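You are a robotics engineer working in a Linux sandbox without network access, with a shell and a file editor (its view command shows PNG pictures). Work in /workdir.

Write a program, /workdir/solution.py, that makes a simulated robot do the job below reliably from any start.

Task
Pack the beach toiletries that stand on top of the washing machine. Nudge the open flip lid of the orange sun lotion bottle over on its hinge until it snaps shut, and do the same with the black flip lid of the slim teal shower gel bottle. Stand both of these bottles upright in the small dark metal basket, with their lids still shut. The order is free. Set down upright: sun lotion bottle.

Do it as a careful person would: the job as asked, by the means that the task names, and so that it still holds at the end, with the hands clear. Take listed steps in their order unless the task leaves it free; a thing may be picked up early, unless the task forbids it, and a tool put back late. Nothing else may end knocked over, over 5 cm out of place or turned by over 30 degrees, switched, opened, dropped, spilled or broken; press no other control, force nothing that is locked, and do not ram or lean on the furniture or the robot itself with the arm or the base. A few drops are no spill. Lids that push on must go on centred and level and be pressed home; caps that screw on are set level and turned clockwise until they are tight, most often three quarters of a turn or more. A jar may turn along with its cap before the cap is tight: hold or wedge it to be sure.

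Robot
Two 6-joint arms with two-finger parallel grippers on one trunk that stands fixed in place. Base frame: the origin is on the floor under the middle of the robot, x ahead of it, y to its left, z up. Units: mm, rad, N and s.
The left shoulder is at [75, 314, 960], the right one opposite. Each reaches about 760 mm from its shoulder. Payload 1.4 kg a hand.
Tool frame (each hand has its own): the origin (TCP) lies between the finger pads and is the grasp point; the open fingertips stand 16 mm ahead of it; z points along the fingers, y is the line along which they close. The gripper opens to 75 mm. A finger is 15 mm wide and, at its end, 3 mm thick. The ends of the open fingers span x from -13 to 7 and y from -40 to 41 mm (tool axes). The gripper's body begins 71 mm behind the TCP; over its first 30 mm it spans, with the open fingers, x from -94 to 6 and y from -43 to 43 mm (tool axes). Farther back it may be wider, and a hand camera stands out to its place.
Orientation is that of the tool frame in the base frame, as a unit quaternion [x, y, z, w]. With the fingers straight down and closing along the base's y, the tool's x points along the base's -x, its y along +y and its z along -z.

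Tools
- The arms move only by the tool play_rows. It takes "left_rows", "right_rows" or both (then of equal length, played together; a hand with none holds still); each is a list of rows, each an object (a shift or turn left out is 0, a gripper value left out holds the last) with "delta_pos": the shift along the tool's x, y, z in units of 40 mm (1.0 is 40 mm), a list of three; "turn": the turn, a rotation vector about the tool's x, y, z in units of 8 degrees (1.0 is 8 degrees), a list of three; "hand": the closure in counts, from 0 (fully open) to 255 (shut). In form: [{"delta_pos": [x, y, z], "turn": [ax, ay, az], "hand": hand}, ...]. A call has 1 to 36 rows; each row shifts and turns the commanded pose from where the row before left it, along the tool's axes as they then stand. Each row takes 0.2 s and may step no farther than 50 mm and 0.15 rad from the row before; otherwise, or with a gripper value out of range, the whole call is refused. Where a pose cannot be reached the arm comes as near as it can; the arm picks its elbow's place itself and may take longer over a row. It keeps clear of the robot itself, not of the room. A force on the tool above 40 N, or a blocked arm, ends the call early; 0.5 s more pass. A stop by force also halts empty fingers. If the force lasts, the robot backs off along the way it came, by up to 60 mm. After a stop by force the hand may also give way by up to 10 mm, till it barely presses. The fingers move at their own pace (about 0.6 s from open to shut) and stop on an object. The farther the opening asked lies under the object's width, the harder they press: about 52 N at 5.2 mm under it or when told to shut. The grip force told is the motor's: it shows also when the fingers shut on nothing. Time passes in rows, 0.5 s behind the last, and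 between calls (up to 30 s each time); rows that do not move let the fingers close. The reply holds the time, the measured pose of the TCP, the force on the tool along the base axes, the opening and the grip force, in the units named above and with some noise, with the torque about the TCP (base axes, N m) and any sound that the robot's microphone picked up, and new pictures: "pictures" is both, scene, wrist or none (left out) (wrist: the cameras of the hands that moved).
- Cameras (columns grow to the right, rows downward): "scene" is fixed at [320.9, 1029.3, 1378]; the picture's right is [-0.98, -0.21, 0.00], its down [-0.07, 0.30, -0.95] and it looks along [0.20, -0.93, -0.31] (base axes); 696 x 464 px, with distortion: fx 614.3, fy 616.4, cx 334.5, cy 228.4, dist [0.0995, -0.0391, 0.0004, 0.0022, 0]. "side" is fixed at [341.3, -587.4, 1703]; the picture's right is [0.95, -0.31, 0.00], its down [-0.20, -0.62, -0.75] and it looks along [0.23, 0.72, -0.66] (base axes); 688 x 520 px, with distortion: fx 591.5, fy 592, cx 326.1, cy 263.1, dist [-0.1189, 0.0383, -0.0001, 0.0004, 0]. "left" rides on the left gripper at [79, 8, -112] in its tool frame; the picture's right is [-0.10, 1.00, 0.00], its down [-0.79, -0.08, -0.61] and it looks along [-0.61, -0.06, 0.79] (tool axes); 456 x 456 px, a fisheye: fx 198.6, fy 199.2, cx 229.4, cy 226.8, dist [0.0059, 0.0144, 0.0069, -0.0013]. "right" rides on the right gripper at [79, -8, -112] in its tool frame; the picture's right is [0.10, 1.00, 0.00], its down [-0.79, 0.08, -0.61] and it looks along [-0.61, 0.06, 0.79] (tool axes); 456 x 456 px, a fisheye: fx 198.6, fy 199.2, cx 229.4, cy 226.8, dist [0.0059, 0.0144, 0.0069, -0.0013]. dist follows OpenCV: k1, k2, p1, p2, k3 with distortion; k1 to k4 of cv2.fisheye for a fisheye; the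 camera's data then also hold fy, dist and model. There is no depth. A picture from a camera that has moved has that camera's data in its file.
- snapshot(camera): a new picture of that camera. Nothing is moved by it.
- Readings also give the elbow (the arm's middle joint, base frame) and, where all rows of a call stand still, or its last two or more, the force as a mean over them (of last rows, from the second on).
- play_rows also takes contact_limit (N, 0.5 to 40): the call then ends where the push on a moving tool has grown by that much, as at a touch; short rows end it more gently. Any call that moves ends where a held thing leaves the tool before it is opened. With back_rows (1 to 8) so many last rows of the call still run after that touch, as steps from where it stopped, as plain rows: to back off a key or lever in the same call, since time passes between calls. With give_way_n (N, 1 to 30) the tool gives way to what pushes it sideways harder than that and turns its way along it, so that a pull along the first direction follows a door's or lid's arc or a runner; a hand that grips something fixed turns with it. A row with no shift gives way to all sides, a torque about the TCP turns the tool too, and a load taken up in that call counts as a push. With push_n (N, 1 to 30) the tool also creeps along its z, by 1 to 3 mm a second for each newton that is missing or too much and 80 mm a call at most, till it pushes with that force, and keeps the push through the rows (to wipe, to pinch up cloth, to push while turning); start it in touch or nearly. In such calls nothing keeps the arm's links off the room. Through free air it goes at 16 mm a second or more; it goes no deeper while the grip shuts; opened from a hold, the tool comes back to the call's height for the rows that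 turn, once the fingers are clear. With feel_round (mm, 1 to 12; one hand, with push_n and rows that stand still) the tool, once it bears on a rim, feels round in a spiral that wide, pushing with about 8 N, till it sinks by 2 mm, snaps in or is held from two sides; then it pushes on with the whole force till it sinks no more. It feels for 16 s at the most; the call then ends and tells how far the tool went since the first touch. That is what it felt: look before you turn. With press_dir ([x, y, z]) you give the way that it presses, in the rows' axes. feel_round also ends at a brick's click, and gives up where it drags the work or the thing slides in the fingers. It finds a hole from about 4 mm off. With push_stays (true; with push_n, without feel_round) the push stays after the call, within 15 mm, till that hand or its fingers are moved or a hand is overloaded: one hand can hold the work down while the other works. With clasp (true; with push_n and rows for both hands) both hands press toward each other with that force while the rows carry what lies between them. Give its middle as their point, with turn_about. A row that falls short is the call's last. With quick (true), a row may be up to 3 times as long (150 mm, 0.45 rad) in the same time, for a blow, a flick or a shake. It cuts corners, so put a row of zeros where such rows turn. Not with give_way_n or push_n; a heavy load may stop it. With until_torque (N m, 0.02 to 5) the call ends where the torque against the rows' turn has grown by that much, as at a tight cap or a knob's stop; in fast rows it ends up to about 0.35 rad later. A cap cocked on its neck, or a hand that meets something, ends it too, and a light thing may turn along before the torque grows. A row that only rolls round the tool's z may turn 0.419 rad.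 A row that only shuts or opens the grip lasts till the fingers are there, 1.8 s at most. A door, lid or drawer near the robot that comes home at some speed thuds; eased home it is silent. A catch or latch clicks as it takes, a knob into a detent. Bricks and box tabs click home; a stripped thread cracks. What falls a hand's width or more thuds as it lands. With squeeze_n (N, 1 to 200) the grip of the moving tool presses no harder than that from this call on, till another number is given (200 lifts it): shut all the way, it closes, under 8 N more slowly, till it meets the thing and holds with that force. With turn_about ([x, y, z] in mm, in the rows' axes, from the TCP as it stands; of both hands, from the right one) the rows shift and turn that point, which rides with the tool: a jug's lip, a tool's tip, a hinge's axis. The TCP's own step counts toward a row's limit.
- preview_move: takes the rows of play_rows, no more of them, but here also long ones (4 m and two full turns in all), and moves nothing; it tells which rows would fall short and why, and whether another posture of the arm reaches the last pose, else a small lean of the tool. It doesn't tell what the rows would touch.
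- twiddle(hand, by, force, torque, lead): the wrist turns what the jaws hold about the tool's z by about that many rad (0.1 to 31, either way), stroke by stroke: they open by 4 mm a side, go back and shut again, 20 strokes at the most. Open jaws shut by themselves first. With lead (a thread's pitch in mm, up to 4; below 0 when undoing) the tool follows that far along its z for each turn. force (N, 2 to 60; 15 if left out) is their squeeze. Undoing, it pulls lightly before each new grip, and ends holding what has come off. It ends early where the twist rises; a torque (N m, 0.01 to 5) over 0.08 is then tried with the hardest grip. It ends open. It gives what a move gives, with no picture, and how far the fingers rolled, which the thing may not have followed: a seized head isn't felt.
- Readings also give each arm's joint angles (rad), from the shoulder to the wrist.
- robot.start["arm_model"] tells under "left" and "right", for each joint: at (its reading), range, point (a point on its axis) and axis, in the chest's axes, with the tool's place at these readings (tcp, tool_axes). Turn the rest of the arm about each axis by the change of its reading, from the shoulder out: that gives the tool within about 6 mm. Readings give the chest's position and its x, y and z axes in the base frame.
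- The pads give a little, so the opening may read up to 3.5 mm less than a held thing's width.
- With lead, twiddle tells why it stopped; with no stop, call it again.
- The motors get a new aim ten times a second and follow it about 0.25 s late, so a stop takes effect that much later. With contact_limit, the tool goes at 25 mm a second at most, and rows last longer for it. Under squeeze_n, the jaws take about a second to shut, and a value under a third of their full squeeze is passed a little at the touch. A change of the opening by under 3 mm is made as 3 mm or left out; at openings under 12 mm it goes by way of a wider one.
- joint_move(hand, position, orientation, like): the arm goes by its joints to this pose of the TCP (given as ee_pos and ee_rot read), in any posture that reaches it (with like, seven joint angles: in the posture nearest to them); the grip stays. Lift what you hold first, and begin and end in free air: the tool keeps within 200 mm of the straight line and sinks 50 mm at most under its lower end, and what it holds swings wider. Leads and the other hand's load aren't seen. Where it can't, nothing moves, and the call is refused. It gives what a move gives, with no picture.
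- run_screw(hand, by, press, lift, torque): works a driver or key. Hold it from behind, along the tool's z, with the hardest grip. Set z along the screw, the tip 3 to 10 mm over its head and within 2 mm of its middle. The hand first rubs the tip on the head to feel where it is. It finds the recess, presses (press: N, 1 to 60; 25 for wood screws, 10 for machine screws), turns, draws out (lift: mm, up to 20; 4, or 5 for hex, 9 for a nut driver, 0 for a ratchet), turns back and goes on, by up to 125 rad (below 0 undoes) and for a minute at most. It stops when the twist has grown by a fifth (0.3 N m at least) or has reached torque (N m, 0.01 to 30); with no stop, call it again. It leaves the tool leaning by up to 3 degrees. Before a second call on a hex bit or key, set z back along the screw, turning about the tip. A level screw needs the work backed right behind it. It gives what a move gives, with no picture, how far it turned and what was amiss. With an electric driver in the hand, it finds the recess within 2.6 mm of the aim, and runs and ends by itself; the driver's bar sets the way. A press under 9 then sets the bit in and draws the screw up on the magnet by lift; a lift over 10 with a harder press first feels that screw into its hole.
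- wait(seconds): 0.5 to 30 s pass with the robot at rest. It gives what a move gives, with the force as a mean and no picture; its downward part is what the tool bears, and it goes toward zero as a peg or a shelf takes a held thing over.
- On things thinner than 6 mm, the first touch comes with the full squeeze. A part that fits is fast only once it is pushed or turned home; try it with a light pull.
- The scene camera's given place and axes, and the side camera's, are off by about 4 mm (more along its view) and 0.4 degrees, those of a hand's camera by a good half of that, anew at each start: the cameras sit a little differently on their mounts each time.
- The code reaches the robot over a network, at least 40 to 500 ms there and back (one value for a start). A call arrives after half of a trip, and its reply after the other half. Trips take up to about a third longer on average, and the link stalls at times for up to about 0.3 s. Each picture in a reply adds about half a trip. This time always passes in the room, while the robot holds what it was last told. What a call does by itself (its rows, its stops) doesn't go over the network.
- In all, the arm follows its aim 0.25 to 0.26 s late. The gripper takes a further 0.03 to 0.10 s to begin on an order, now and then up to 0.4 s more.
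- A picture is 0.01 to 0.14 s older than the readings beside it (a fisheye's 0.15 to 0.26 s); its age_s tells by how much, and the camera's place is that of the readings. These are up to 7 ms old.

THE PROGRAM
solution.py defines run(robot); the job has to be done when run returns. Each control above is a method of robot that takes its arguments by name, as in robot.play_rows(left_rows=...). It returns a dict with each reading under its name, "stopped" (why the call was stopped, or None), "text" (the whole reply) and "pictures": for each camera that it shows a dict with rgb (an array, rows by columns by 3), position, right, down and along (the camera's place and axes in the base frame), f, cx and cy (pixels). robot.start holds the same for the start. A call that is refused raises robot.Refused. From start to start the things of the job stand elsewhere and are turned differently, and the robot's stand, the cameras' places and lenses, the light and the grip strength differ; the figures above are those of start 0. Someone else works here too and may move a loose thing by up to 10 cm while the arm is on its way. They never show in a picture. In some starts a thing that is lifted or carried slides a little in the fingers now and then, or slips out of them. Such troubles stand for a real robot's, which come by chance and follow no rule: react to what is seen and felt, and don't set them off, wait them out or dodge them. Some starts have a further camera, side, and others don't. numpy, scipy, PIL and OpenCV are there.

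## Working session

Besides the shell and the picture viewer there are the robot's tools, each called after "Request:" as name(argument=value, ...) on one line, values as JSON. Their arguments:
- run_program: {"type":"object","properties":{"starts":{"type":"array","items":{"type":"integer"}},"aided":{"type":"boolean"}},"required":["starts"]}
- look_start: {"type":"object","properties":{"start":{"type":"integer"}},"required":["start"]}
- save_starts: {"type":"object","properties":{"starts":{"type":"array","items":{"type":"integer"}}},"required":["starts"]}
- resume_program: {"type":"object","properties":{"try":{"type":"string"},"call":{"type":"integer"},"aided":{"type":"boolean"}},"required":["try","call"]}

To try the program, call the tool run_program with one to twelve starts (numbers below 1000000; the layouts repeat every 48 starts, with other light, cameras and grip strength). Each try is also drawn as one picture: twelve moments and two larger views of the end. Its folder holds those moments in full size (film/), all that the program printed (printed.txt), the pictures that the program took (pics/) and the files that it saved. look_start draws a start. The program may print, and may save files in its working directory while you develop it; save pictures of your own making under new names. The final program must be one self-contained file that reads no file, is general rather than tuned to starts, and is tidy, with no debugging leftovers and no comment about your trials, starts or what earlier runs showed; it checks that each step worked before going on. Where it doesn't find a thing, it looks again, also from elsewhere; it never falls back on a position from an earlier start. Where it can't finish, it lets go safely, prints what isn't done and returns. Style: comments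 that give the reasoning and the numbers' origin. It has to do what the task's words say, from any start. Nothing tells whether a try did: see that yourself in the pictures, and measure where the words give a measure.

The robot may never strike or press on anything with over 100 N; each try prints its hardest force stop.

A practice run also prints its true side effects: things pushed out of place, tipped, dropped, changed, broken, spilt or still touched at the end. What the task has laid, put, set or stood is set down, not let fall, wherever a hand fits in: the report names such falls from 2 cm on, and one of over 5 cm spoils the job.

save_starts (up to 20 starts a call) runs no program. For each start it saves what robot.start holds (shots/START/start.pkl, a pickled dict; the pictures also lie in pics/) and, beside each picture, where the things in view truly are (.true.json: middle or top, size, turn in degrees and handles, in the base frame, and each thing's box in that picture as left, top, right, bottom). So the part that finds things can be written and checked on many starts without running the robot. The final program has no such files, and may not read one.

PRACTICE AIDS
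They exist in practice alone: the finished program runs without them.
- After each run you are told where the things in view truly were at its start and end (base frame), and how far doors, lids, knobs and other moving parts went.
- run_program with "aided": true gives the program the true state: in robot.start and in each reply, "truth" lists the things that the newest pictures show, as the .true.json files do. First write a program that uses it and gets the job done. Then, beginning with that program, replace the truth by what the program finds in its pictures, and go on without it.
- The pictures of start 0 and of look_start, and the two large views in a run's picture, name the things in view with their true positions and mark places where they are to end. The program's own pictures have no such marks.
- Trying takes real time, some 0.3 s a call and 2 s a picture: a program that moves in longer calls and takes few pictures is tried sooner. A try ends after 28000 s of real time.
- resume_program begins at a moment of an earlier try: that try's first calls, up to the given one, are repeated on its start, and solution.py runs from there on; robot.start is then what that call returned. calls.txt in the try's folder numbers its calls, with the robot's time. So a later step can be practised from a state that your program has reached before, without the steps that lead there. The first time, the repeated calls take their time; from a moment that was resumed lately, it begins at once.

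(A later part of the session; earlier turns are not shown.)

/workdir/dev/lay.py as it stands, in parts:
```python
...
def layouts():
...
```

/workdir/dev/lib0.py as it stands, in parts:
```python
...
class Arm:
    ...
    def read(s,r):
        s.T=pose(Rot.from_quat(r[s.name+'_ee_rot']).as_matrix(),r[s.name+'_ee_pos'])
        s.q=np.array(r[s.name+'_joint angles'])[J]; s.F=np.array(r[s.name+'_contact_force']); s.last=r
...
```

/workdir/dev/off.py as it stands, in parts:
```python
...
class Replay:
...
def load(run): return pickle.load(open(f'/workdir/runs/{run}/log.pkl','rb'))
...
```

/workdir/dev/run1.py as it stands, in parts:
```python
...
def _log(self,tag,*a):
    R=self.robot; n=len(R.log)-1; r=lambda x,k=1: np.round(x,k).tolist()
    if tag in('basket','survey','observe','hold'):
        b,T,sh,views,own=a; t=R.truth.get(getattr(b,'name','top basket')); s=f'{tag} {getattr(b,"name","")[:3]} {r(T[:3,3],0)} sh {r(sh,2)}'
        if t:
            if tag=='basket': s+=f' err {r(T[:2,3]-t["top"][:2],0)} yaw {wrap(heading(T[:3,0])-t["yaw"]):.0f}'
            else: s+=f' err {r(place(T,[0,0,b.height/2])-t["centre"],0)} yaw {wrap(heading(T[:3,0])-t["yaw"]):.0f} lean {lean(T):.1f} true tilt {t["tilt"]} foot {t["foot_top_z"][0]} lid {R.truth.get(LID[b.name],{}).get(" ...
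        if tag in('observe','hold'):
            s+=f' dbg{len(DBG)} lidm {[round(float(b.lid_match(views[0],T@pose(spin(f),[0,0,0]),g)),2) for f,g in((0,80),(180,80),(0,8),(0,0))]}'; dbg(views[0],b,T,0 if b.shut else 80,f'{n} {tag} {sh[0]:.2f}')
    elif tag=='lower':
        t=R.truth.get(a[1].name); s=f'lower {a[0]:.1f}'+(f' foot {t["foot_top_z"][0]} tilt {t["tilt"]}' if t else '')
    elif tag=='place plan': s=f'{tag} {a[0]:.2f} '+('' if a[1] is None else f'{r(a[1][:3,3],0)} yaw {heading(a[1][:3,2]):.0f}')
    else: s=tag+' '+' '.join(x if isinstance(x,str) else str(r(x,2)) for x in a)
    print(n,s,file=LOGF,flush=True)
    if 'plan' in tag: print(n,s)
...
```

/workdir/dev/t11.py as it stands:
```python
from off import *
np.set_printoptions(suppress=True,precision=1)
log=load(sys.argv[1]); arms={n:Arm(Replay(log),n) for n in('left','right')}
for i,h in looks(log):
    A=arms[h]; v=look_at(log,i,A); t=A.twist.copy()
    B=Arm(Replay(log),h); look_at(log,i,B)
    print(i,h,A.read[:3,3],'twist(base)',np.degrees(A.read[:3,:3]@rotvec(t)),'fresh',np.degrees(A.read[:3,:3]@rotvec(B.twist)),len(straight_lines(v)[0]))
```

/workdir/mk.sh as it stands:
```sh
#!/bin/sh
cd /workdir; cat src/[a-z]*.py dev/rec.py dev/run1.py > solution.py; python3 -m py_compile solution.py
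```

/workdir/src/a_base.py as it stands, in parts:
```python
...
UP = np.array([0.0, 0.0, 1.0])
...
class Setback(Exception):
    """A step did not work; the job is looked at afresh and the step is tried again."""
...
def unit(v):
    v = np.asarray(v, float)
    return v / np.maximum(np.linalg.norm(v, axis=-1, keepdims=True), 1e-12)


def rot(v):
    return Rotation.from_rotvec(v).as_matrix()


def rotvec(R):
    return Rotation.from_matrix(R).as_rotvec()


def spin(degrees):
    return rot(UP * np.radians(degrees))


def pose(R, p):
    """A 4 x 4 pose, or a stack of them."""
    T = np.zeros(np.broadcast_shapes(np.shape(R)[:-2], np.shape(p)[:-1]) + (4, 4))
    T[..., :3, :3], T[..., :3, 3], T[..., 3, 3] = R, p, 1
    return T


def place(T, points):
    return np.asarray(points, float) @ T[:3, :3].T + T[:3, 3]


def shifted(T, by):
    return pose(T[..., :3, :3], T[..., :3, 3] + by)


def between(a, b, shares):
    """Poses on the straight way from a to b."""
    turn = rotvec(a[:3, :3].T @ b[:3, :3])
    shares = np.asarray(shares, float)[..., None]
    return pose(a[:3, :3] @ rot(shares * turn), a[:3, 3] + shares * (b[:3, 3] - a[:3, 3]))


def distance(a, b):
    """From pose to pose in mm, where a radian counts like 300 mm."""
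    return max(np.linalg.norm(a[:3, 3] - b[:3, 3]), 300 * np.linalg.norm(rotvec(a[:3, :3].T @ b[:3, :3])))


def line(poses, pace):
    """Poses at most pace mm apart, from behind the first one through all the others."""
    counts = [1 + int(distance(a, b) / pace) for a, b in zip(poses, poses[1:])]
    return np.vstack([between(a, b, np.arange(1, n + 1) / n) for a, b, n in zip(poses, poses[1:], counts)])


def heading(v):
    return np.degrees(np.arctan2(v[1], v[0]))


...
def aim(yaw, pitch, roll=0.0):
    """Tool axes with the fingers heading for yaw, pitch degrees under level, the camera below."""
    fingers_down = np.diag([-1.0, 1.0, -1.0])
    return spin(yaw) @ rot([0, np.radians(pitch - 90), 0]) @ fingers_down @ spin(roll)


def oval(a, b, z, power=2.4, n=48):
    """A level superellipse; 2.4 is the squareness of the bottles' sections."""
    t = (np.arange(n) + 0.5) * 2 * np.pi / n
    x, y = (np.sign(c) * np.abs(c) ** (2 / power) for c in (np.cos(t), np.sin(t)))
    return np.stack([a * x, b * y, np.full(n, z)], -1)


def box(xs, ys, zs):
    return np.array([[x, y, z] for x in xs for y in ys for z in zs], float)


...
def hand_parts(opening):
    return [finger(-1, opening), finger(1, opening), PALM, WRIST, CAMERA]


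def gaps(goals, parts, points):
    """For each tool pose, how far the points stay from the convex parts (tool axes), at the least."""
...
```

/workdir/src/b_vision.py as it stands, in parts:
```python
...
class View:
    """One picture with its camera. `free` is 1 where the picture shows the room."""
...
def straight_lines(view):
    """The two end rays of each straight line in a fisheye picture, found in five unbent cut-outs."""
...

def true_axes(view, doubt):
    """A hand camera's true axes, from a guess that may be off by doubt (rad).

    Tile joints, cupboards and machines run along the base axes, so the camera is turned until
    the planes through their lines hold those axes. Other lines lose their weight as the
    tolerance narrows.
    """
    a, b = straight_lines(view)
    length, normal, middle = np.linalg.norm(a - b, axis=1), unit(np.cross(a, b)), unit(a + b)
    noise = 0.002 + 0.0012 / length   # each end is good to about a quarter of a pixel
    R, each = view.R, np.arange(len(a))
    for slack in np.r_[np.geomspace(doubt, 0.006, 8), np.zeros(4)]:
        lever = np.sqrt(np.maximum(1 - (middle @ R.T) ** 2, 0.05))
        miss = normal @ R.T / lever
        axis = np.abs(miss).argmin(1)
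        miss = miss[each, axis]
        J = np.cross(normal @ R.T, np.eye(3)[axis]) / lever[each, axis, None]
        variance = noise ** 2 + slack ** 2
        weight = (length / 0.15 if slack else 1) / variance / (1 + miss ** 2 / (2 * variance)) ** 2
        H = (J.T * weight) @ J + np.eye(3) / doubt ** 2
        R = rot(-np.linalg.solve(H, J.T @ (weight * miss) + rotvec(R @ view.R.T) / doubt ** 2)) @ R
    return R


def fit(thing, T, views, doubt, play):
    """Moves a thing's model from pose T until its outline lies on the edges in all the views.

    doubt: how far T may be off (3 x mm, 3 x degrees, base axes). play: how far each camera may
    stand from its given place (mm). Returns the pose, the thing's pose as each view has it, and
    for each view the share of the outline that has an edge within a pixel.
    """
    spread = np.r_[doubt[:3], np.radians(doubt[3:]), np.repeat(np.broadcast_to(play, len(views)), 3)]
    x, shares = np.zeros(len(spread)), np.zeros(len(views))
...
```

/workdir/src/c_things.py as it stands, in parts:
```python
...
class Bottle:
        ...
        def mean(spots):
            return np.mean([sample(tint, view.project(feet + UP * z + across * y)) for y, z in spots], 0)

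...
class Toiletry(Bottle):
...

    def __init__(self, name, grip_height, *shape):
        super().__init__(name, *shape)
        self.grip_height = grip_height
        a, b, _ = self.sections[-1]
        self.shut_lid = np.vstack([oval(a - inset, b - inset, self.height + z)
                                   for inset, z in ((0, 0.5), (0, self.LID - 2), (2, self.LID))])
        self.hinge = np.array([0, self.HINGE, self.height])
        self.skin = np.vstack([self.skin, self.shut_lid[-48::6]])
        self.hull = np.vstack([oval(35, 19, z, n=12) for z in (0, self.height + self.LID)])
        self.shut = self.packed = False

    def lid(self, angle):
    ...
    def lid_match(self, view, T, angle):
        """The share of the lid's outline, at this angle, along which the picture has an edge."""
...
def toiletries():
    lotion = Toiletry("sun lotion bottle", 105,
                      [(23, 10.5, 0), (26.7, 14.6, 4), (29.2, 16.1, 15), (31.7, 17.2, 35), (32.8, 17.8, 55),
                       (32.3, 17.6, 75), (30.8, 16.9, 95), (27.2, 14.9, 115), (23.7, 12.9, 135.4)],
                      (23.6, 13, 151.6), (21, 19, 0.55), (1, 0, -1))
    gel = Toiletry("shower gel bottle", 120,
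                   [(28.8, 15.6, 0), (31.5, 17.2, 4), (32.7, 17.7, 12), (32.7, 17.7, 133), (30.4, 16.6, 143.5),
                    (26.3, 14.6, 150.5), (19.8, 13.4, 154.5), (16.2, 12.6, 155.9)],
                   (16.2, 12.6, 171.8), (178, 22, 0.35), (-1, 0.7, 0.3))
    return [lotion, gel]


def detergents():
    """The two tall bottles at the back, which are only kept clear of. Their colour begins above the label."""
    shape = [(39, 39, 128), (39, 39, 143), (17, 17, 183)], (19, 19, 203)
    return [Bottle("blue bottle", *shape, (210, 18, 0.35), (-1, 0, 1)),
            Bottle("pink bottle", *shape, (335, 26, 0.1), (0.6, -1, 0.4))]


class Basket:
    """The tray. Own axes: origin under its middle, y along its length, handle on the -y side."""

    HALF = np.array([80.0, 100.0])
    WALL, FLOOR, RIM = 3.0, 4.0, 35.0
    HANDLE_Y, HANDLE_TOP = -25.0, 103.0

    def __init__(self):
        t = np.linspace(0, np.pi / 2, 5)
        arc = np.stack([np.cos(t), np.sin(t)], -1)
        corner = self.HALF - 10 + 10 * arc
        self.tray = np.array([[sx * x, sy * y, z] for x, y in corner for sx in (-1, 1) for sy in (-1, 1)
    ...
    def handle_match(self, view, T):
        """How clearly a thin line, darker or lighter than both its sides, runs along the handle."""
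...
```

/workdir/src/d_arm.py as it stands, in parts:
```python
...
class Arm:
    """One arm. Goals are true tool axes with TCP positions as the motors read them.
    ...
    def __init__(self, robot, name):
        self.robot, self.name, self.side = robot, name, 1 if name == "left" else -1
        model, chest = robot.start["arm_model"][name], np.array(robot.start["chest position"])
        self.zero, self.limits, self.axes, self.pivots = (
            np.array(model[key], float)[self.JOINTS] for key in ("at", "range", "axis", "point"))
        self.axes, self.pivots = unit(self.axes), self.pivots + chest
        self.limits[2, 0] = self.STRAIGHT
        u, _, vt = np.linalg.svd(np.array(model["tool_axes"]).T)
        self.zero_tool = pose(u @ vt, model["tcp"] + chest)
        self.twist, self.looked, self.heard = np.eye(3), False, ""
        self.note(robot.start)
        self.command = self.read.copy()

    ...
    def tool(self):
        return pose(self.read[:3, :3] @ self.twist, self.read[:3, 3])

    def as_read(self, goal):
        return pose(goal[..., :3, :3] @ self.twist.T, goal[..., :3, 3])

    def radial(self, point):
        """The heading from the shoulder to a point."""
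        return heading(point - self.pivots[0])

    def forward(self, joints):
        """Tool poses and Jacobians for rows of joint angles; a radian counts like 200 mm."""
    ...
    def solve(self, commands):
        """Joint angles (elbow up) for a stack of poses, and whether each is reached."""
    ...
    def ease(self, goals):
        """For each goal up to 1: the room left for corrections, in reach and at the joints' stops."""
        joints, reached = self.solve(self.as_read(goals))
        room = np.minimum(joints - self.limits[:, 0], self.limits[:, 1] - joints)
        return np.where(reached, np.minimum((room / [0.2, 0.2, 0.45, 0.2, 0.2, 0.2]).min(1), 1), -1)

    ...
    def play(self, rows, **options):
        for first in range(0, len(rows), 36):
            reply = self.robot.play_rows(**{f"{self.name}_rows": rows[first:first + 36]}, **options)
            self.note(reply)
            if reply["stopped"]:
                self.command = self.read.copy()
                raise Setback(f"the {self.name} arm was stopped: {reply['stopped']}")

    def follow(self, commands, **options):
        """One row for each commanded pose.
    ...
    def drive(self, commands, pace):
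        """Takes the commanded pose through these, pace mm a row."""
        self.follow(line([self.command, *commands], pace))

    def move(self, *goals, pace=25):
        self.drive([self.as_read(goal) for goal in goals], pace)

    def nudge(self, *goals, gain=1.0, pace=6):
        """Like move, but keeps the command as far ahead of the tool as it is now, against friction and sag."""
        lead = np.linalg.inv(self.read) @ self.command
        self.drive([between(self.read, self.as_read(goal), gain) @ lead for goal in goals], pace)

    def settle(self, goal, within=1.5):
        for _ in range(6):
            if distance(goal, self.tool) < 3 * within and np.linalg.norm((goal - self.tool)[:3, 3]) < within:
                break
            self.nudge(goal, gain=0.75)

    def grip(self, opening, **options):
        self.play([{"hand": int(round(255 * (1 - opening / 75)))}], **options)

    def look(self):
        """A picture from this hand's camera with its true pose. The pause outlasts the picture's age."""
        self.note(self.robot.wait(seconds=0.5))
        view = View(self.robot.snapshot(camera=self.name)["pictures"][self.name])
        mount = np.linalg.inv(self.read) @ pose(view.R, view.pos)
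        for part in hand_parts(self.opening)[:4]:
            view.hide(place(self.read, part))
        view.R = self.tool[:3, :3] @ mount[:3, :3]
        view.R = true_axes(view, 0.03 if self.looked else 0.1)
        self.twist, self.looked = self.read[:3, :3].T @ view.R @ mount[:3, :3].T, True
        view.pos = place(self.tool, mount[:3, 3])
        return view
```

```bash
cd /workdir; python3 - <<'E'
b=open('src/b_vision.py').read()
i=b.index('def true_axes('); j=b.index('def fit(')
b=b[:i]+'''def true_axes(view, guesses):
    """A hand camera's true axes, from guesses that may be off by 0.1 rad.

    Tile joints, cupboards and machines run along the base axes, so the camera is turned until
    the planes through their lines hold those axes. Other lines lose their weight as the
    tolerance narrows. The result that most lines agree with wins.
    """
    a, b = straight_lines(view)
    length, normal, middle = np.linalg.norm(a - b, axis=1), unit(np.cross(a, b)), unit(a + b)
    noise = 0.002 + 0.0012 / length   # each end is good to about a quarter of a pixel
    each, results = np.arange(len(a)), []
    for guess in guesses:
        R = guess
        for slack in np.r_[np.geomspace(0.1, 0.006, 10), np.zeros(4)]:
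            lever = np.sqrt(np.maximum(1 - (middle @ R.T) ** 2, 0.05))
            miss = normal @ R.T / lever
            axis = np.abs(miss).argmin(1)
            miss = miss[each, axis]
            J = np.cross(normal @ R.T, np.eye(3)[axis]) / lever[each, axis, None]
            variance = noise ** 2 + slack ** 2
            agreement = 1 / (1 + miss ** 2 / (2 * variance)) ** 2
            weight = agreement * (length / 0.15 if slack else 1) / variance
            H = (J.T * weight) @ J + np.eye(3) / 0.1 ** 2
            R = rot(-np.linalg.solve(H, J.T @ (weight * miss) + rotvec(R @ guess.T) / 0.1 ** 2)) @ R
        results.append((agreement @ length, R))
    return max(results, key=lambda result: result[0])[1]


'''+b[j:]
open('src/b_vision.py','w').write(b)
d=open('src/d_arm.py').read()
d=d.replace('''        view.R = self.tool[:3, :3] @ mount[:3, :3]
        view.R = true_axes(view, 0.03 if self.looked else 0.1)
        self.twist, self.looked = self.read[:3, :3].T @ view.R @ mount[:3, :3].T, True
''','''        view.R = true_axes(view, [view.R, self.tool[:3, :3] @ mount[:3, :3]])
        self.twist = self.read[:3, :3].T @ view.R @ mount[:3, :3].T
''')
d=d.replace('self.twist, self.looked, self.heard = np.eye(3), False, ""','self.twist, self.heard = np.eye(3), ""')
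d=d.replace('''            if reply["stopped"]:
                self.command = self.read.copy()
                raise Setback(f"the {self.name} arm was stopped: {reply['stopped']}")
''','''            if reply["stopped"] or any("out of reach" in key for key in reply):
                self.command = self.read.copy()
                raise Setback(f"the {self.name} arm fell short: {reply['stopped'] or 'out of reach'}")
''')
open('src/d_arm.py','w').write(d)
c=open('src/c_things.py').read()
c=c.replace('"sun lotion bottle", 105,','"sun lotion bottle",').replace('"shower gel bottle", 120,','"shower gel bottle",')
c=c.replace('''    def __init__(self, name, grip_height, *shape):
        super().__init__(name, *shape)
        self.grip_height = grip_height
''','''    def __init__(self, *shape):
        super().__init__(*shape)
''')
c=c.replace("self.shut = self.packed = False","self.shut = self.packed = False\n        self.presses = 0")
c=c.replace("oval(35, 19, z, n=12)","oval(34, 18.5, z, n=12)")
open('src/c_things.py','w').write(c)
E
cat > src/e_task.py <<'E'


# ------------------------------------------------------------------ the job

# Where the hands look from: x, y (to the hand's own side), z, yaw (inward) and pitch.
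LOOKOUTS = [(400, 260, 1135, 20, 35), (430, 160, 1190, 5, 48), (420, 400, 1150, 38, 38)]
ROOMY = 20.0   # mm of clearance that count as plenty: about twice the error of a survey
CARRY = 50.0   # a carried bottle's foot clears the basket's rim by 15 mm
GRIP = 123.0   # just under both bottles' shoulders; the fingers then pass over the basket's handle
HALF_TURN = pose(spin(180), [0, 0, 0])


def back(goals, by):
    """Tool poses drawn back along their fingers."""
    return shifted(goals, -by * goals[..., :3, 2])


def worth(margin):
    """What a margin adds to a plan's merit: the last bit of room matters little, the first much."""
    return -2 * (1 - margin) ** 2


def upright(T):
    return pose(spin(heading(T[:3, 0])), T[:3, 3])


class Job:
    def __init__(self, robot):
        self.robot = robot
        self.arms = [Arm(robot, "left"), Arm(robot, "right")]
        self.bottles, self.basket, self.neighbours = toiletries(), Basket(), detergents()

    # -------------------------------------------------------------- looking

    def survey(self):
        """Finds everything from both hands and the fixed cameras, from other places if need be."""
        for x, y, z, yaw, pitch in LOOKOUTS:
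            for arm in self.arms:
                self.travel(arm, pose(aim(-yaw * arm.side, pitch), [x, y * arm.side, z]))
            views = [arm.look() for arm in self.arms]
            views += [View(self.robot.snapshot(camera=name)["pictures"][name])
                      for name in ("scene", "side") if name in self.robot.start["pictures"]]
            play = [8 if view.fisheye else 4 for view in views]
            for bottle in self.neighbours:
                foot, score = bottle.guess(views)
                bottle.T = None
                if score > 0.6:
                    bottle.T = fit(bottle, pose(np.eye(3), foot), views, [25, 25, 3, 0.3, 0.3, 0.3], play)[0]
            if self.find_basket(views, play) and all([self.find_bottle(b, views, play) for b in self.bottles]):
                return
        raise Setback("not everything is in sight")

    def find_basket(self, views, play):
        basket = self.basket
        guesses = basket.guesses(views)
        guesses = guesses[:3] + [guesses[0] @ pose(spin(90), [0, 0, 0])]
        T, own, shares = max((fit(basket, G, views, [15, 15, 3, 0.3, 0.3, 20], play) for G in guesses),
                             key=lambda result: result[2].sum())
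        turn = max((np.eye(4), HALF_TURN),
                   key=lambda turn: sum(basket.handle_match(v, P @ turn) for v, P in zip(views[:2], own)))
        self.log("basket", basket, T @ turn, shares, views, [P @ turn for P in own])
        if shares[:2].max() < 0.4:
            return False
        basket.T = upright(T @ turn)
        basket.seen = {arm: P @ turn for arm, P in zip(self.arms, own)}
        return True

    def find_bottle(self, bottle, views, play):
        foot, _ = bottle.guess(views)
        T, own, shares = max((fit(bottle, pose(spin(yaw), foot), views, [15, 15, 3, 0.3, 0.3, 40], play)
                              for yaw in (0, 45, 90, 135)), key=lambda result: result[2].sum())
        turn = max((np.eye(4), HALF_TURN),
                   key=lambda turn: sum(bottle.lid_match(v, P @ turn, 80) for v, P in zip(views, own)))
        self.log("survey", bottle, T @ turn, shares, views, [P @ turn for P in own])
        if shares[:2].max() < 0.35:
            return False
        bottle.T = upright(T @ turn)
        bottle.packed = (np.abs(place(np.linalg.inv(self.basket.T), T[:3, 3])[:2]) < self.basket.HALF).all()
        return True

    def observe(self, arm, thing, doubt):
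        """Measures a standing thing anew from the hand that is to work there."""
        view = arm.look()
        T, _, shares = fit(thing, thing.T, [view], [doubt, doubt, doubt, 0.3, 0.3, 3], 0.1)
        self.log("observe" if thing is not self.basket else "basket", thing, T, shares, [view], [T])
        if shares[0] < 0.25:
            raise Setback(f"the {thing.name} is not where it was")
        thing.T = upright(T)
        return view

    # -------------------------------------------------------------- planning

    def obstacles(self, but=None):
        things = [t for t in (self.basket, *self.bottles, *self.neighbours) if t is not but and t.T is not None]
        return np.vstack([np.zeros((1, 3))] + [place(thing.T, thing.skin) for thing in things])

    def margins(self, arm, goals, parts, but=None):
        """For each row of poses up to 1: the least room to spare, in reach and clearance."""
        flat = goals.reshape(-1, 4, 4)
        margins = np.minimum(arm.ease(flat), gaps(flat, parts, self.obstacles(but)) / ROOMY)
        return margins.reshape(goals.shape[:-2]).min(-1)

    def headings(self, arm, point, step):
        """Up to 60 degrees off straight; right of the basket never from the right, where the laundry stands."""
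        beside_laundry = point[1] < self.basket.T[1, 3] - 80
        return arm.radial(point) + np.arange(-60, 11 if beside_laundry else 61, step)

    def route(self, arm, start, goal, parts, but, detours):
        """The way to a goal, straight or by one more pose, that keeps best clear; and its least clearance."""
        points = self.obstacles(but)

        def rate(routes):
            ways = [line([start, *route], 18) for route in routes]
            every, ends = np.vstack(ways), np.cumsum([len(way) for way in ways])[:-1]
            room = np.where(arm.ease(every) < 0.1, -100, gaps(every, parts, points))
            return [((np.maximum(0, 1.3 * ROOMY - part) ** 2).sum() + 3 * len(part), part.min(), route)
                    for part, route in zip(np.split(room, ends), routes)]

        rated = rate([[goal]])
        if rated[0][1] < 1.3 * ROOMY:
            vias = [shifted(via, by) for via in between(start, goal, [0, 0.5, 1]) for by in detours]
            vias += [pose(turned[:3, :3], [a[0, 3], b[1, 3], goal[2, 3]])
                     for a, b in ((start, goal), (goal, start)) for turned in (start, goal)]
            rated += rate([[via, goal] for via in vias])
        return min(rated, key=lambda item: item[0])[1:]

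    def travel(self, arm, goal):
        if distance(arm.tool, goal) > 30:
            detours = box((0, -50, -110), (0, -70, 70), (0, 70, 130))
            room, route = self.route(arm, arm.tool, goal, hand_parts(arm.opening), None, detours)
            self.log("travel", room, len(route))
            arm.move(*route)

    # -------------------------------------------------------------- shutting a lid

    @staticmethod
    def over_lid(bottle, yaw, pad, y, z, slope):
        """The tool's pose with the pad at (0, y, z) from the cap's top, sloping up toward the lid's lip."""
        R = rot(-bottle.T[:3, 0] * np.radians(slope)) @ aim(yaw, 3)
        return pose(R, place(bottle.T, [0, y, bottle.height + z]) - R @ pad)

    @staticmethod
    def standoff(arm, bottle, yaw):
        """Well short of the bottle, with all of it in view. A pitched hand turns less far aside."""
        yaw = 0.6 * yaw + 0.4 * arm.radial(bottle.T[:3, 3])
        return pose(aim(yaw, 20), bottle.T[:3, 3] + spin(yaw) @ [-110, 0, bottle.height + 50])

    def plan_press(self, arm, bottle):
        """Margin, lever, heading and spot under the fingers that give the weak wrist a short lever."""
        options = []
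        for pad, cost in ((np.array([7.0, 0, -28]), 0), (np.array([7.0, 0, -14]), 0.25)):
            yaws = self.headings(arm, bottle.T[:3, 3], 5)
            goals = np.array([[self.standoff(arm, bottle, yaw)]
                              + [self.over_lid(bottle, yaw, pad, *spot)
                                 for spot in ((18, 55, 6), (18, 35, 6), (-12, 8, -3))] for yaw in yaws])
            margins = self.margins(arm, goals, hand_parts(0), bottle)
            levers = np.abs(arm.levers(arm.solve(arm.as_read(goals[:, -1]))[0], pad)[:, 3:]).max(1)
            options += [(2 * worth(margin) - lever / 200 - cost, margin, lever, yaw, pad)
                        for margin, lever, yaw in zip(margins, levers, yaws)]
        return max(options, key=lambda option: option[0])[1:]

    def shut_lid(self, arm, bottle):
        """Folds the lid down with the flat underside of the shut fingers, then presses it home."""
        margin, lever, yaw, pad = self.plan_press(arm, bottle)
        self.log("press plan", margin, lever, yaw - arm.radial(bottle.T[:3, 3]), pad[2])
        if margin < 0.4 or (bottle.presses and lever > 135):
            bottle.presses = 0
            return self.shift(arm, bottle, self.nearer)
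        arm.grip(0)
        self.travel(arm, self.standoff(arm, bottle, yaw))
        self.observe(arm, bottle, 12)
        hover = self.over_lid(bottle, yaw, pad, 18, 55, 6)
        arm.move(hover, pace=15)
        arm.settle(hover, 3)
        self.observe(arm, bottle, 8)
        arm.settle(self.over_lid(bottle, yaw, pad, 18, 40, 6))
        arm.heard = ""
        try:
            # Down and toward the lip at 45 degrees, which turns the lid without pushing the bottle over.
            for share in np.linspace(0, 1, 8)[1:]:
                arm.nudge(self.over_lid(bottle, yaw, pad, 18 - 30 * share, 40 - 29 * share, 6 - 9 * share))
            bottle.presses += 1
            self.press(arm, pad)
        finally:
            bottle.shut = "click" in arm.heard
            arm.nudge(shifted(arm.tool, 45 * UP), pace=9)
            arm.move(self.standoff(arm, bottle, yaw), pace=15)
        if not bottle.shut:
            raise Setback(f"the lid of the {bottle.name} did not click")

    def press(self, arm, pad):
        """Presses straight down, harder and harder, until the lid clicks.

        The joints are springs, so a force is a lead of each joint's aim. A wrist lead over 0.25 rad
        that lasts counts as a blocked arm; the firmer presses are therefore short ones, up to 0.52 rad.
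        """
        touch, unloaded = arm.read.copy(), arm.command.copy()
        aims = arm.solve(unloaded[None])[0]
        try:
            for force in (2, 2, 2, 1, 6, 11, 16, 21, 26, 32, 40):
                miss = arm.miss(touch[None], arm.read[None])[0]
                self.log("press", force, miss, aims[0] - arm.joints)
                if "click" in arm.heard:
                    break
                if np.linalg.norm(miss[:3]) > 14:
                    raise Setback("the fingers slid off the lid")
                miss[2] = 0
                aims = aims + 0.4 * np.linalg.solve(arm.forward(arm.joints[None])[1][0], miss)
                lead = force * arm.levers(arm.joints[None], pad) / arm.STIFFNESS
                if force <= 2:
                    aims = aims + lead
                    arm.drive(arm.forward(aims)[0], 10)
                else:
                    lead *= min(1, (0.52 - np.abs(aims - arm.joints).max()) / np.abs(lead).max())
                    arm.follow(arm.forward(aims + np.c_[[0.5, 1, 1, 1, 1, 0.5, 0, 0]] * lead)[0], quick=True)
        except Setback:
            if "click" not in arm.heard:   # the jolt of the snap may itself stop the arm
                raise
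        finally:
            arm.drive([unloaded], 12)

    # -------------------------------------------------------------- moving a bottle

    def in_basket(self, arm, bottle):
        """Spots on the basket's floor and their merits: each bottle keeps to the side it comes from."""
        basket = self.basket
        spots = place(basket.T, box(np.arange(-50, 51, 10), np.arange(-72, 73, 6), [basket.FLOOR]))
        others = [other.T[1, 3] for other in self.bottles if other.packed and other is not bottle]
        aside = arm.side * (spots[:, 1] - (others[0] if others else basket.T[1, 3]))
        return spots, np.minimum(aside, 55) / 90 + np.minimum(aside - 25, 0) / 20

    def nearer(self, arm, bottle):
        """Spots on the worktop and their merits, the nearer the better.

        The worktop is known to be there as far forward as anything stands on it.
        """
        front = min(place(self.basket.T, self.basket.tray)[:, 0].min() + 70, *(b.T[0, 3] for b in self.bottles))
        x, y, z = bottle.T[:3, 3]
        spots = box(np.arange(front, x + 1, 15), y - arm.side * np.arange(0, 61, 15), [z])
        spots = spots[(np.abs(place(np.linalg.inv(self.basket.T), spots)[:, :2]) > self.basket.HALF + 45).any(1)]
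        return spots, -np.linalg.norm(spots - arm.pivots[1], axis=1) / 100

    def plan_place(self, arm, bottle, hold, opening, where):
        """The best margin and standing pose for a bottle that is held at pose `hold`."""
        spots, merits = where(arm, bottle)
        if not len(spots):
            return -1, None
        yaws = self.headings(arm, spots.mean(0), 10)
        turns = np.array([spin(yaw - heading(hold[2, :2])) for yaw in yaws])
        stands = pose(turns[:, None], spots).reshape(-1, 4, 4)
        merits = (merits - np.abs(yaws - arm.radial(spots.mean(0)))[:, None] / 400).ravel()
        room = np.minimum(gaps(stands, [bottle.hull], self.obstacles(bottle)) / (0.8 * ROOMY), 1.5)
        short_list = np.argsort(-merits - worth(np.minimum(room, 1)))[:900]
        stands, merits, room = stands[short_list], merits[short_list], room[short_list]
        goals = stands @ np.linalg.inv(hold)
        ways = np.stack([goals, back(goals, 35), back(goals, 70), shifted(goals, CARRY * UP)], 1)
        margins = np.minimum(self.margins(arm, ways, hand_parts(opening), bottle), room)
        best = np.argmax(worth(margins) + 0.1 * room + merits)
        return margins[best], stands[best]

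    @staticmethod
    def grasp_pose(bottle, yaw, pitch):
        """The bottle's axis lies 6 mm behind the TCP, so that the fingertips reach round an oval."""
        return pose(aim(yaw, pitch), bottle.T[:3, 3] + spin(yaw) @ [6, 0, GRIP])

    def plan_grasp(self, arm, bottle, where):
        """Margin, heading and pitch that take a bottle most nearly by its flat sides, and where it then goes."""
        options = []
        yaws = self.headings(arm, bottle.T[:3, 3], 5)
        askew = np.abs((yaws - heading(bottle.T[:3, 0]) + 90) % 180 - 90)
        for pitch, cost in ((20, 0), (8, 0.1)):
            goals = np.array([self.grasp_pose(bottle, yaw, pitch) for yaw in yaws])
            ways = np.stack([goals, back(goals, 60), back(goals, 120), shifted(goals, CARRY * UP)], 1)
            margins = self.margins(arm, ways, hand_parts(75), bottle)
            best = np.argmax(worth(margins) - askew / 150)
            hold = np.linalg.inv(goals[best]) @ bottle.T
            later, stand = self.plan_place(arm, bottle, hold, 60, where)
            margin = min(margins[best], later)
            options.append((worth(margin) - askew[best] / 150 - cost, margin, yaws[best], pitch, askew[best], stand))
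        return max(options, key=lambda option: option[0])[1:]

    def measure_hold(self, arm, bottle, hold, yaw_doubt=5):
        """Where the bottle is in the hand now."""
        view = arm.look()
        T, _, shares = fit(bottle, arm.tool @ hold, [view], [6, 6, 10, 2, 2, yaw_doubt], 0.1)
        self.log("hold", bottle, T, shares, [view], [T])
        if arm.opening < 15 or shares[0] < 0.25:
            raise Setback(f"the {bottle.name} is not in the hand")
        return np.linalg.inv(arm.tool) @ T

    def inspect_basket(self, arm):
        """The readings' errors change with posture, so the hand measures the basket from close by."""
        middle = self.basket.T[:3, 3]
        yaw = arm.radial(middle)
        self.travel(arm, pose(aim(yaw, 35), middle + spin(yaw) @ [-130, 0, 215]))
        before = self.basket.T
        self.observe(arm, self.basket, 14)
        for bottle in self.bottles:
            if bottle.packed:
                bottle.T = shifted(bottle.T, (self.basket.T - before)[:3, 3])

    def take(self, arm, bottle, yaw, pitch):
        """Grips a standing bottle and lifts it; returns its pose in the hand."""
        arm.grip(75)
        self.travel(arm, back(self.grasp_pose(bottle, yaw, pitch), 120))
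        self.observe(arm, bottle, 12)
        for short in (65, 0):
            goal = back(self.grasp_pose(bottle, yaw, pitch), short)
            arm.nudge(between(arm.tool, goal, 0.5), pace=8)
            arm.nudge(goal, pace=8)
            arm.settle(goal, 2)
            self.observe(arm, bottle, 6)
            arm.settle(back(self.grasp_pose(bottle, yaw, pitch), short), 2)
        arm.grip(0, squeeze_n=30)
        self.log("gripped", arm.opening)
        hold = self.measure_hold(arm, bottle, np.linalg.inv(arm.tool) @ bottle.T, 25)
        goal = upright(arm.tool @ hold) @ np.linalg.inv(hold)
        for height in (10, 25, CARRY):
            arm.nudge(shifted(goal, height * UP))
        arm.settle(shifted(goal, CARRY * UP), 3)
        return self.measure_hold(arm, bottle, hold)

    def set_down(self, arm, bottle, hold, stand):
        """Lowers a bottle until the hand no longer follows, lets go and draws back."""
        goal = stand @ np.linalg.inv(hold)
        arm.settle(shifted(goal, (CARRY - 4) * UP), 2)
        for height in (34, 22, 12):
            arm.nudge(shifted(goal, height * UP))
        still = 0
        for _ in range(14):
            z = arm.read[2, 3]
            arm.nudge(pose(goal[:3, :3], [*goal[:2, 3], z - 5]), pace=3)
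            still = still + 1 if z - arm.read[2, 3] < 1.5 else 0
            self.log("lower", arm.read[2, 3] - goal[2, 3], bottle)
            if still == 3:
                break
        bottle.T = upright(arm.tool @ hold)
        self.release(arm)

    def release(self, arm):
        arm.grip(min(75, arm.opening + 28), squeeze_n=200)
        goal = arm.tool
        for short in (20, 45, 75):
            arm.nudge(back(goal, short), pace=8)

    def shift(self, arm, bottle, where):
        """Takes a bottle and stands it on one of the spots that `where` offers."""
        if where == self.in_basket:
            self.inspect_basket(arm)
        margin, yaw, pitch, askew, _ = self.plan_grasp(arm, bottle, where)
        self.log("grasp plan", margin, yaw - arm.radial(bottle.T[:3, 3]), pitch, askew)
        if margin < 0.2:
            raise Setback(f"there is no room to move the {bottle.name}")
        hold = self.take(arm, bottle, yaw, pitch)
        margin, stand = self.plan_place(arm, bottle, hold, min(75, arm.opening + 28), where)
        self.log("place plan", margin, stand @ np.linalg.inv(hold))
        goal = shifted(stand, (CARRY - 4) * UP) @ np.linalg.inv(hold)
        parts = hand_parts(arm.opening) + [place(hold, bottle.hull)]
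        room, route = self.route(arm, arm.tool, goal, parts, bottle, box((0, -35, 35), (0, -60, 60), (0, 30, 70)))
        self.log("carry plan", room, *[g[:3, 3] for g in route])
        for step in line([arm.tool, *route], 60):
            arm.nudge(step, pace=15)
        hold = self.measure_hold(arm, bottle, hold)
        self.set_down(arm, bottle, hold, stand)

    # -------------------------------------------------------------- the whole

    def work(self):
        for arm in self.arms:
            x, y, _ = arm.read[:3, 3]
            arm.move(pose(arm.tool[:3, :3], [min(x, 330), y / 2 + 150 * arm.side, 980]))
        setbacks = 0
        while setbacks < 3:
            try:
                self.survey()
                pairs = list(zip(self.arms, self.bottles))
                for_lid = [pair for pair in pairs if not pair[1].shut]
                for_basket = [pair for pair in pairs if not pair[1].packed]
                if for_lid:
                    self.shut_lid(*for_lid[0])
                elif for_basket:
                    self.shift(*for_basket[0], self.in_basket)
                else:
                    return print("done")
            except Setback as setback:
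                print(len(self.robot.log), setback)
                setbacks += 1
                if "in the hand" in str(setback) or "leav" in str(setback):
                    self.robot.snapshot(camera="scene")
                    return
E
sed -i 's/    HALF = np.array(\[80.0, 100.0\])/    name = "basket"\n    HALF = np.array([80.0, 100.0])/' src/c_things.py
sed -i "s/R.truth.get(getattr(b,'name','top basket'))/R.truth.get('top basket' if b.name=='basket' else b.name)/" dev/run1.py
cat > dev/t10.py <<'E'
from off import *
from lay import layouts
import time
L=layouts()
log=pickle.load(open('/workdir/runs/009_start0/log.pkl','rb'))
for s in (range(36) if len(sys.argv)<2 else map(int,sys.argv[1:])):
    t0=time.time()
    J=Job(Replay(log)); T=L[s]; d=np.array(T['washing machine program dial']['pivot'][:2])
    J.basket.T=pose(spin(T['top basket']['yaw']),[*T['top basket']['top'][:2],850])
    for b,o in zip(J.neighbours,((287,165),(287,25))): b.T=pose(np.eye(3),[*(d+o),850])
    out=f'{s:2d}'
    for order in (1,-1):
      for b in J.bottles: b.T=pose(spin(T[b.name]['yaw']),[*T[b.name]['centre'][:2],850]); b.packed=False
      if order==1:
        for A,b in zip(J.arms,J.bottles):
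          m,lv,yaw,pad=J.plan_press(A,b); out+=' | m%.1f l%3.0f'%(m,lv)
      out+=' ||'
      for A,b in list(zip(J.arms,J.bottles))[::order]:
        m,yaw,p,ask,st=J.plan_grasp(A,b,J.in_basket); g0=J.grasp_pose(b,yaw,p); hold=np.linalg.inv(g0)@b.T
        g=st@np.linalg.inv(hold)
        room,route=J.route(A,shifted(g0,CARRY*UP),shifted(g,(CARRY-4)*UP),hand_parts(36)+[place(hold,b.hull)],b,box((0, -35, 35), (0, -60, 60), (0, 30, 70)))
        b.T=st; b.packed=True
        out+=' %s m%.1f p%2d a%2.0f %3.0f,%3.0f o%3.0f r%2.0f/%2.0f'%(b.name[:2],m,p,ask,*(b.T-J.basket.T)[:2,3],heading(g[:3,2])-A.radial(g[:3,3]),room,route[0][2,3]-route[-1][2,3])
    print(out,'%.0fs'%(time.time()-t0))
E
./mk.sh; cd dev; python3 t11.py 020_start1 2>&1 | grep -E "^117"; python3 t10.py
```

```text
117 left [ 597.5  -32.5 1012.1] twist(base) [2.7 2.  0.6] fresh [2.7 2.  0.6] 297
 0 | m1.0 l107 | m1.0 l155 || su m0.8 p20 a 1  15, 65 o 14 r15/70 sh m1.0 p 8 a 1  -8,-51 o  3 r24/30 || sh m1.0 p 8 a 1  -6,-57 o  3 r21/30 su m0.8 p20 a 1  15, 65 o 14 r15/70 4s
 1 | m1.0 l101 | m1.0 l114 || su m0.9 p20 a31  19, 58 o 44 r17/70 sh m1.0 p20 a27  -6,-36 o  3 r27/70 || sh m1.0 p20 a27   1,-55 o  5 r23/30 su m0.9 p20 a31  19, 58 o 44 r17/70 4s
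 2 | m1.0 l130 | m1.0 l107 || su m0.8 p20 a 2 -12, 66 o 43 r15/70 sh m1.0 p20 a29  25,-34 o  4 r28/70 || sh m1.0 p20 a29  17,-55 o  5 r18/30 su m0.8 p20 a 2 -12, 66 o 43 r15/70 4s
 3 | m1.0 l103 | m1.0 l107 || su m0.9 p20 a13 -37, 28 o  8 r15/70 sh m0.9 p20 a55 -44,-50 o  1 r15/30 || sh m0.9 p20 a55 -44,-50 o  1 r15/30 su m0.8 p20 a13  63,  4 o-42 r14/70 4s
 4 | m1.0 l108 | m1.0 l153 || su m1.0 p20 a 1  31, 35 o -4 r16/30 sh m0.9 p20 a36  29,-46 o  5 r18/30 || sh m0.9 p20 a36  34,-47 o  5 r18/30 su m1.0 p20 a 1  36, 34 o -4 r17/70 5s
 5 | m1.0 l130 | m1.0 l103 || su m0.8 p20 a17  13, 66 o 23 r12/70 sh m1.0 p20 a 1  30,-35 o  4 r24/70 || sh m1.0 p20 a 1  -5,-57 o  4 r22/30 su m0.8 p20 a17  13, 66 o 23 r12/70 4s
 6 | m1.0 l143 | m1.0 l147 || su m1.0 p20 a 4 -34, 52 o -3 r16/70 sh m1.0 p20 a 8 -55,-15 o  8 r18/70 || sh m0.9 p20 a 8 -35,-31 o-19 r15/30 su m1.0 p20 a 4 -17, 47 o -4 r18/30 4s
 7 | m1.0 l110 | m1.0 l108 || su m1.0 p20 a 2   0, 57 o -4 r17/70 sh m0.9 p20 a 2 -35, -1 o 28 r 6/70 || sh m0.8 p 8 a 2  15,-61 o 15 r17/70 su m1.0 p20 a 2 -19, 31 o -2 r25/70 5s
 8 | m1.0 l111 | m1.0 l203 || su m1.0 p20 a 2 -35, 36 o 18 r17/70 sh m0.9 p20 a42 -50,-36 o  1 r15/70 || sh m0.9 p20 a42 -50,-36 o  1 r15/70 su m0.7 p20 a 2  56, 37 o-35 r12/70 4s
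 9 | m1.0 l108 | m1.0 l188 || su m1.0 p20 a 0  35, 31 o -4 r16/30 sh m1.0 p20 a48   8,-34 o 13 r15/70 || sh m0.9 p20 a48  26,-39 o  4 r15/30 su m0.7 p20 a 0 -49, 46 o-63 r11/30 4s
10 | m1.0 l104 | m1.0 l117 || su m1.0 p20 a 1  45, 43 o -5 r15/70 sh m0.8 p20 a 8  27,-38 o  4 r15/30 || sh m0.8 p20 a 8  27,-38 o  4 r15/30 su m0.9 p20 a 1  45, 43 o -5 r15/70 4s
11 | m1.0 l107 | m0.9 l185 || su m1.0 p20 a 2   3, 57 o -5 r17/70 sh m0.8 p20 a31 -35,  1 o 18 r 0/70 || sh m0.8 p 8 a26  12,-62 o 26 r16/70 su m1.0 p20 a 2 -17, 31 o -2 r26/30 4s
12 | m1.0 l106 | m1.0 l126 || su m1.0 p20 a35  34, 47 o -5 r19/70 sh m0.9 p20 a55  17,-27 o  3 r15/70 || sh m0.8 p20 a55 -54,-40 o -9 r13/30 su m1.0 p20 a35  30, 36 o -4 r25/70 4s
13 | m1.0 l200 | m1.0 l107 || su m1.0 p 8 a30 -29, 55 o 17 r17/30 sh m0.8 p 8 a 7  -1,-60 o -5 r13/70 || sh m0.8 p 8 a 7  -1,-60 o -5 r13/70 su m1.0 p 8 a30 -19, 36 o -2 r27/70 4s
14 | m1.0 l104 | m1.0 l103 || su m0.8 p20 a 1  -6, 72 o 43 r15/30 sh m1.0 p20 a15  32,-37 o  4 r29/70 || sh m1.0 p20 a15   9,-57 o  5 r23/70 su m0.8 p20 a 1  -6, 72 o 43 r15/30 4s
15 | m1.0 l102 | m1.0 l111 || su m0.9 p20 a32  49, 45 o-16 r15/70 sh m1.0 p20 a 1 -32,-20 o  0 r26/30 || sh m1.0 p20 a 1 -35,-52 o  3 r16/70 su m0.9 p20 a32  52, 36 o -5 r15/70 4s
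16 | m1.0 l108 | m0.9 l105 || su m0.9 p20 a 3  38, 44 o  5 r15/30 sh m0.9 p20 a44  21,-28 o  3 r15/70 || sh m1.0 p20 a44  33,-37 o-45 r17/30 su m0.9 p20 a 3  26, 42 o  5 r15/70 4s
17 | m0.9 l169 | m1.0 l109 || su m0.9 p 8 a29 -27, 57 o 56 r17/70 sh m1.0 p20 a23  -6,-37 o  3 r25/30 || sh m0.9 p20 a23 -23,-57 o  3 r15/30 su m0.9 p 8 a29 -27, 57 o 56 r17/70 4s
18 | m1.0 l105 | m1.0 l207 || su m1.0 p20 a14  33, 38 o -4 r19/70 sh m0.7 p20 a 1 -61,-16 o 18 r12/70 || sh m0.8 p 8 a 1  16,-31 o 13 r17/30 su m0.7 p20 a14 -58, 24 o 58 r11/30 4s
19 | m1.0 l117 | m1.0 l109 || su m1.0 p20 a 2  29, 36 o -4 r16/30 sh m0.9 p20 a19  14,-32 o  3 r15/70 || sh m1.0 p20 a19  49,-37 o  5 r16/30 su m1.0 p20 a 2  22, 27 o-33 r15/30 4s
20 | m1.0 l179 | m1.0 l105 || su m1.0 p20 a 2   9, 57 o -5 r24/70 sh m0.8 p20 a 1  -3,-67 o-44 r15/70 || sh m0.8 p20 a 1  -3,-67 o-44 r15/70 su m1.0 p20 a 2  17, 31 o -3 r27/70 4s
21 | m1.0 l123 | m1.0 l109 || su m0.9 p 8 a20  52, 42 o-15 r14/30 sh m1.0 p20 a37 -33,-17 o  0 r26/70 || sh m1.0 p20 a37 -39,-49 o 13 r15/30 su m0.9 p20 a30 -30, 24 o  9 r15/70 4s
22 | m0.9 l111 | m1.0 l130 || su m1.0 p20 a 1 -41, 41 o -3 r15/70 sh m1.0 p20 a 2 -55,-28 o  9 r16/70 || sh m1.0 p20 a 2 -31,-39 o-19 r16/30 su m1.0 p20 a 1 -29, 41 o -3 r15/70 4s
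23 | m0.8 l174 | m0.9 l127 || su m0.9 p20 a51  12, 62 o 34 r16/70 sh m1.0 p20 a49 -15,-26 o  1 r31/70 || sh m1.0 p20 a49  -9,-57 o  4 r22/30 su m0.9 p20 a51  12, 62 o 34 r16/70 4s
24 | m1.0 l136 | m1.0 l109 || su m1.0 p20 a 2 -43, 46 o -3 r16/30 sh m1.0 p20 a 4 -35,-36 o-19 r17/30 || sh m1.0 p20 a 4 -35,-36 o-19 r17/30 su m1.0 p20 a 2 -37, 45 o -3 r17/30 4s
25 | m1.0 l199 | m0.9 l143 || su m0.9 p20 a 3   3, 57 o -5 r17/70 sh m1.0 p20 a 3 -35,  1 o 38 r 1/70 || sh m0.7 p20 a 3  12,-62 o -4 r15/70 su m0.9 p20 a 3   0, 41 o -3 r26/70 5s
26 | m1.0 l109 | m1.0 l110 || su m1.0 p20 a 0 -41, 41 o  9 r15/30 sh m1.0 p20 a 2 -43,-39 o -8 r17/70 || sh m1.0 p20 a 2 -31,-39 o -8 r17/70 su m1.0 p20 a 0 -29, 41 o  8 r15/30 4s
27 | m1.0 l104 | m0.9 l110 || su m1.0 p20 a18   8, 57 o -5 r20/30 sh m0.8 p 8 a 2  12,-59 o  5 r14/70 || sh m0.8 p 8 a 2  12,-59 o  5 r14/70 su m1.0 p20 a18  -7, 35 o -2 r28/70 4s
28 | m1.0 l110 | m1.0 l142 || su m1.0 p20 a21  32, 38 o -4 r18/30 sh m1.0 p20 a 2  34,-42 o -5 r16/30 || sh m1.0 p20 a 2  34,-42 o -5 r16/30 su m0.9 p20 a21  38, 38 o -4 r18/70 4s
29 | m0.9 l109 | m1.0 l164 || su m0.7 p20 a 2  31, 60 o -6 r12/70 sh m1.0 p20 a46 -17,-37 o  2 r26/30 || sh m1.0 p20 a46 -26,-56 o  3 r17/30 su m0.9 p20 a 2 -32, 14 o-49 r15/70 4s
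30 | m1.0 l109 | m1.0 l143 || su m1.0 p20 a22 -17, 54 o -3 r18/30 sh m0.8 p20 a 1  13,-66 o-23 r15/70 || sh m0.8 p20 a 1  13,-66 o-23 r15/70 su m1.0 p20 a22  21, 38 o -4 r27/70 4s
31 | m1.0 l186 | m0.9 l197 || su m0.8 p 8 a31 -21, 56 o 55 r15/70 sh m1.0 p20 a35   3,-37 o  3 r25/30 || sh m1.0 p20 a35 -12,-55 o  4 r19/30 su m0.9 p 8 a31 -39, 50 o 57 r15/70 4s
32 | m1.0 l129 | m1.0 l123 || su m0.8 p 8 a36  24, 40 o-24 r15/30 sh m0.9 p 8 a 0  18,-30 o 33 r17/70 || sh m0.8 p20 a 0  18,-40 o  4 r12/30 su m0.8 p 8 a36  24, 40 o-24 r15/30 4s
33 | m1.0 l103 | m1.0 l109 || su m1.0 p20 a 1  31, 39 o -4 r15/70 sh m0.9 p20 a46  11,-30 o  3 r15/70 || sh m0.9 p20 a46  17,-31 o -7 r15/70 su m0.9 p 8 a 1 -59, 22 o-49 r14/70 4s
34 | m1.0 l188 | m1.0 l114 || su m0.9 p20 a 3 -44, 45 o  9 r15/70 sh m1.0 p20 a 8 -34,-37 o  2 r16/30 || sh m1.0 p20 a 8 -28,-37 o  3 r15/30 su m0.9 p20 a 3 -45, 35 o-10 r20/70 4s
35 | m1.0 l108 | m0.9 l226 || su m1.0 p20 a 2 -39, 32 o 18 r17/70 sh m0.9 p20 a69 -51,-44 o  0 r15/70 || sh m0.9 p20 a69 -51,-44 o  0 r15/30 su m0.7 p20 a 2  51, 44 o-35 r13/30 4s
```

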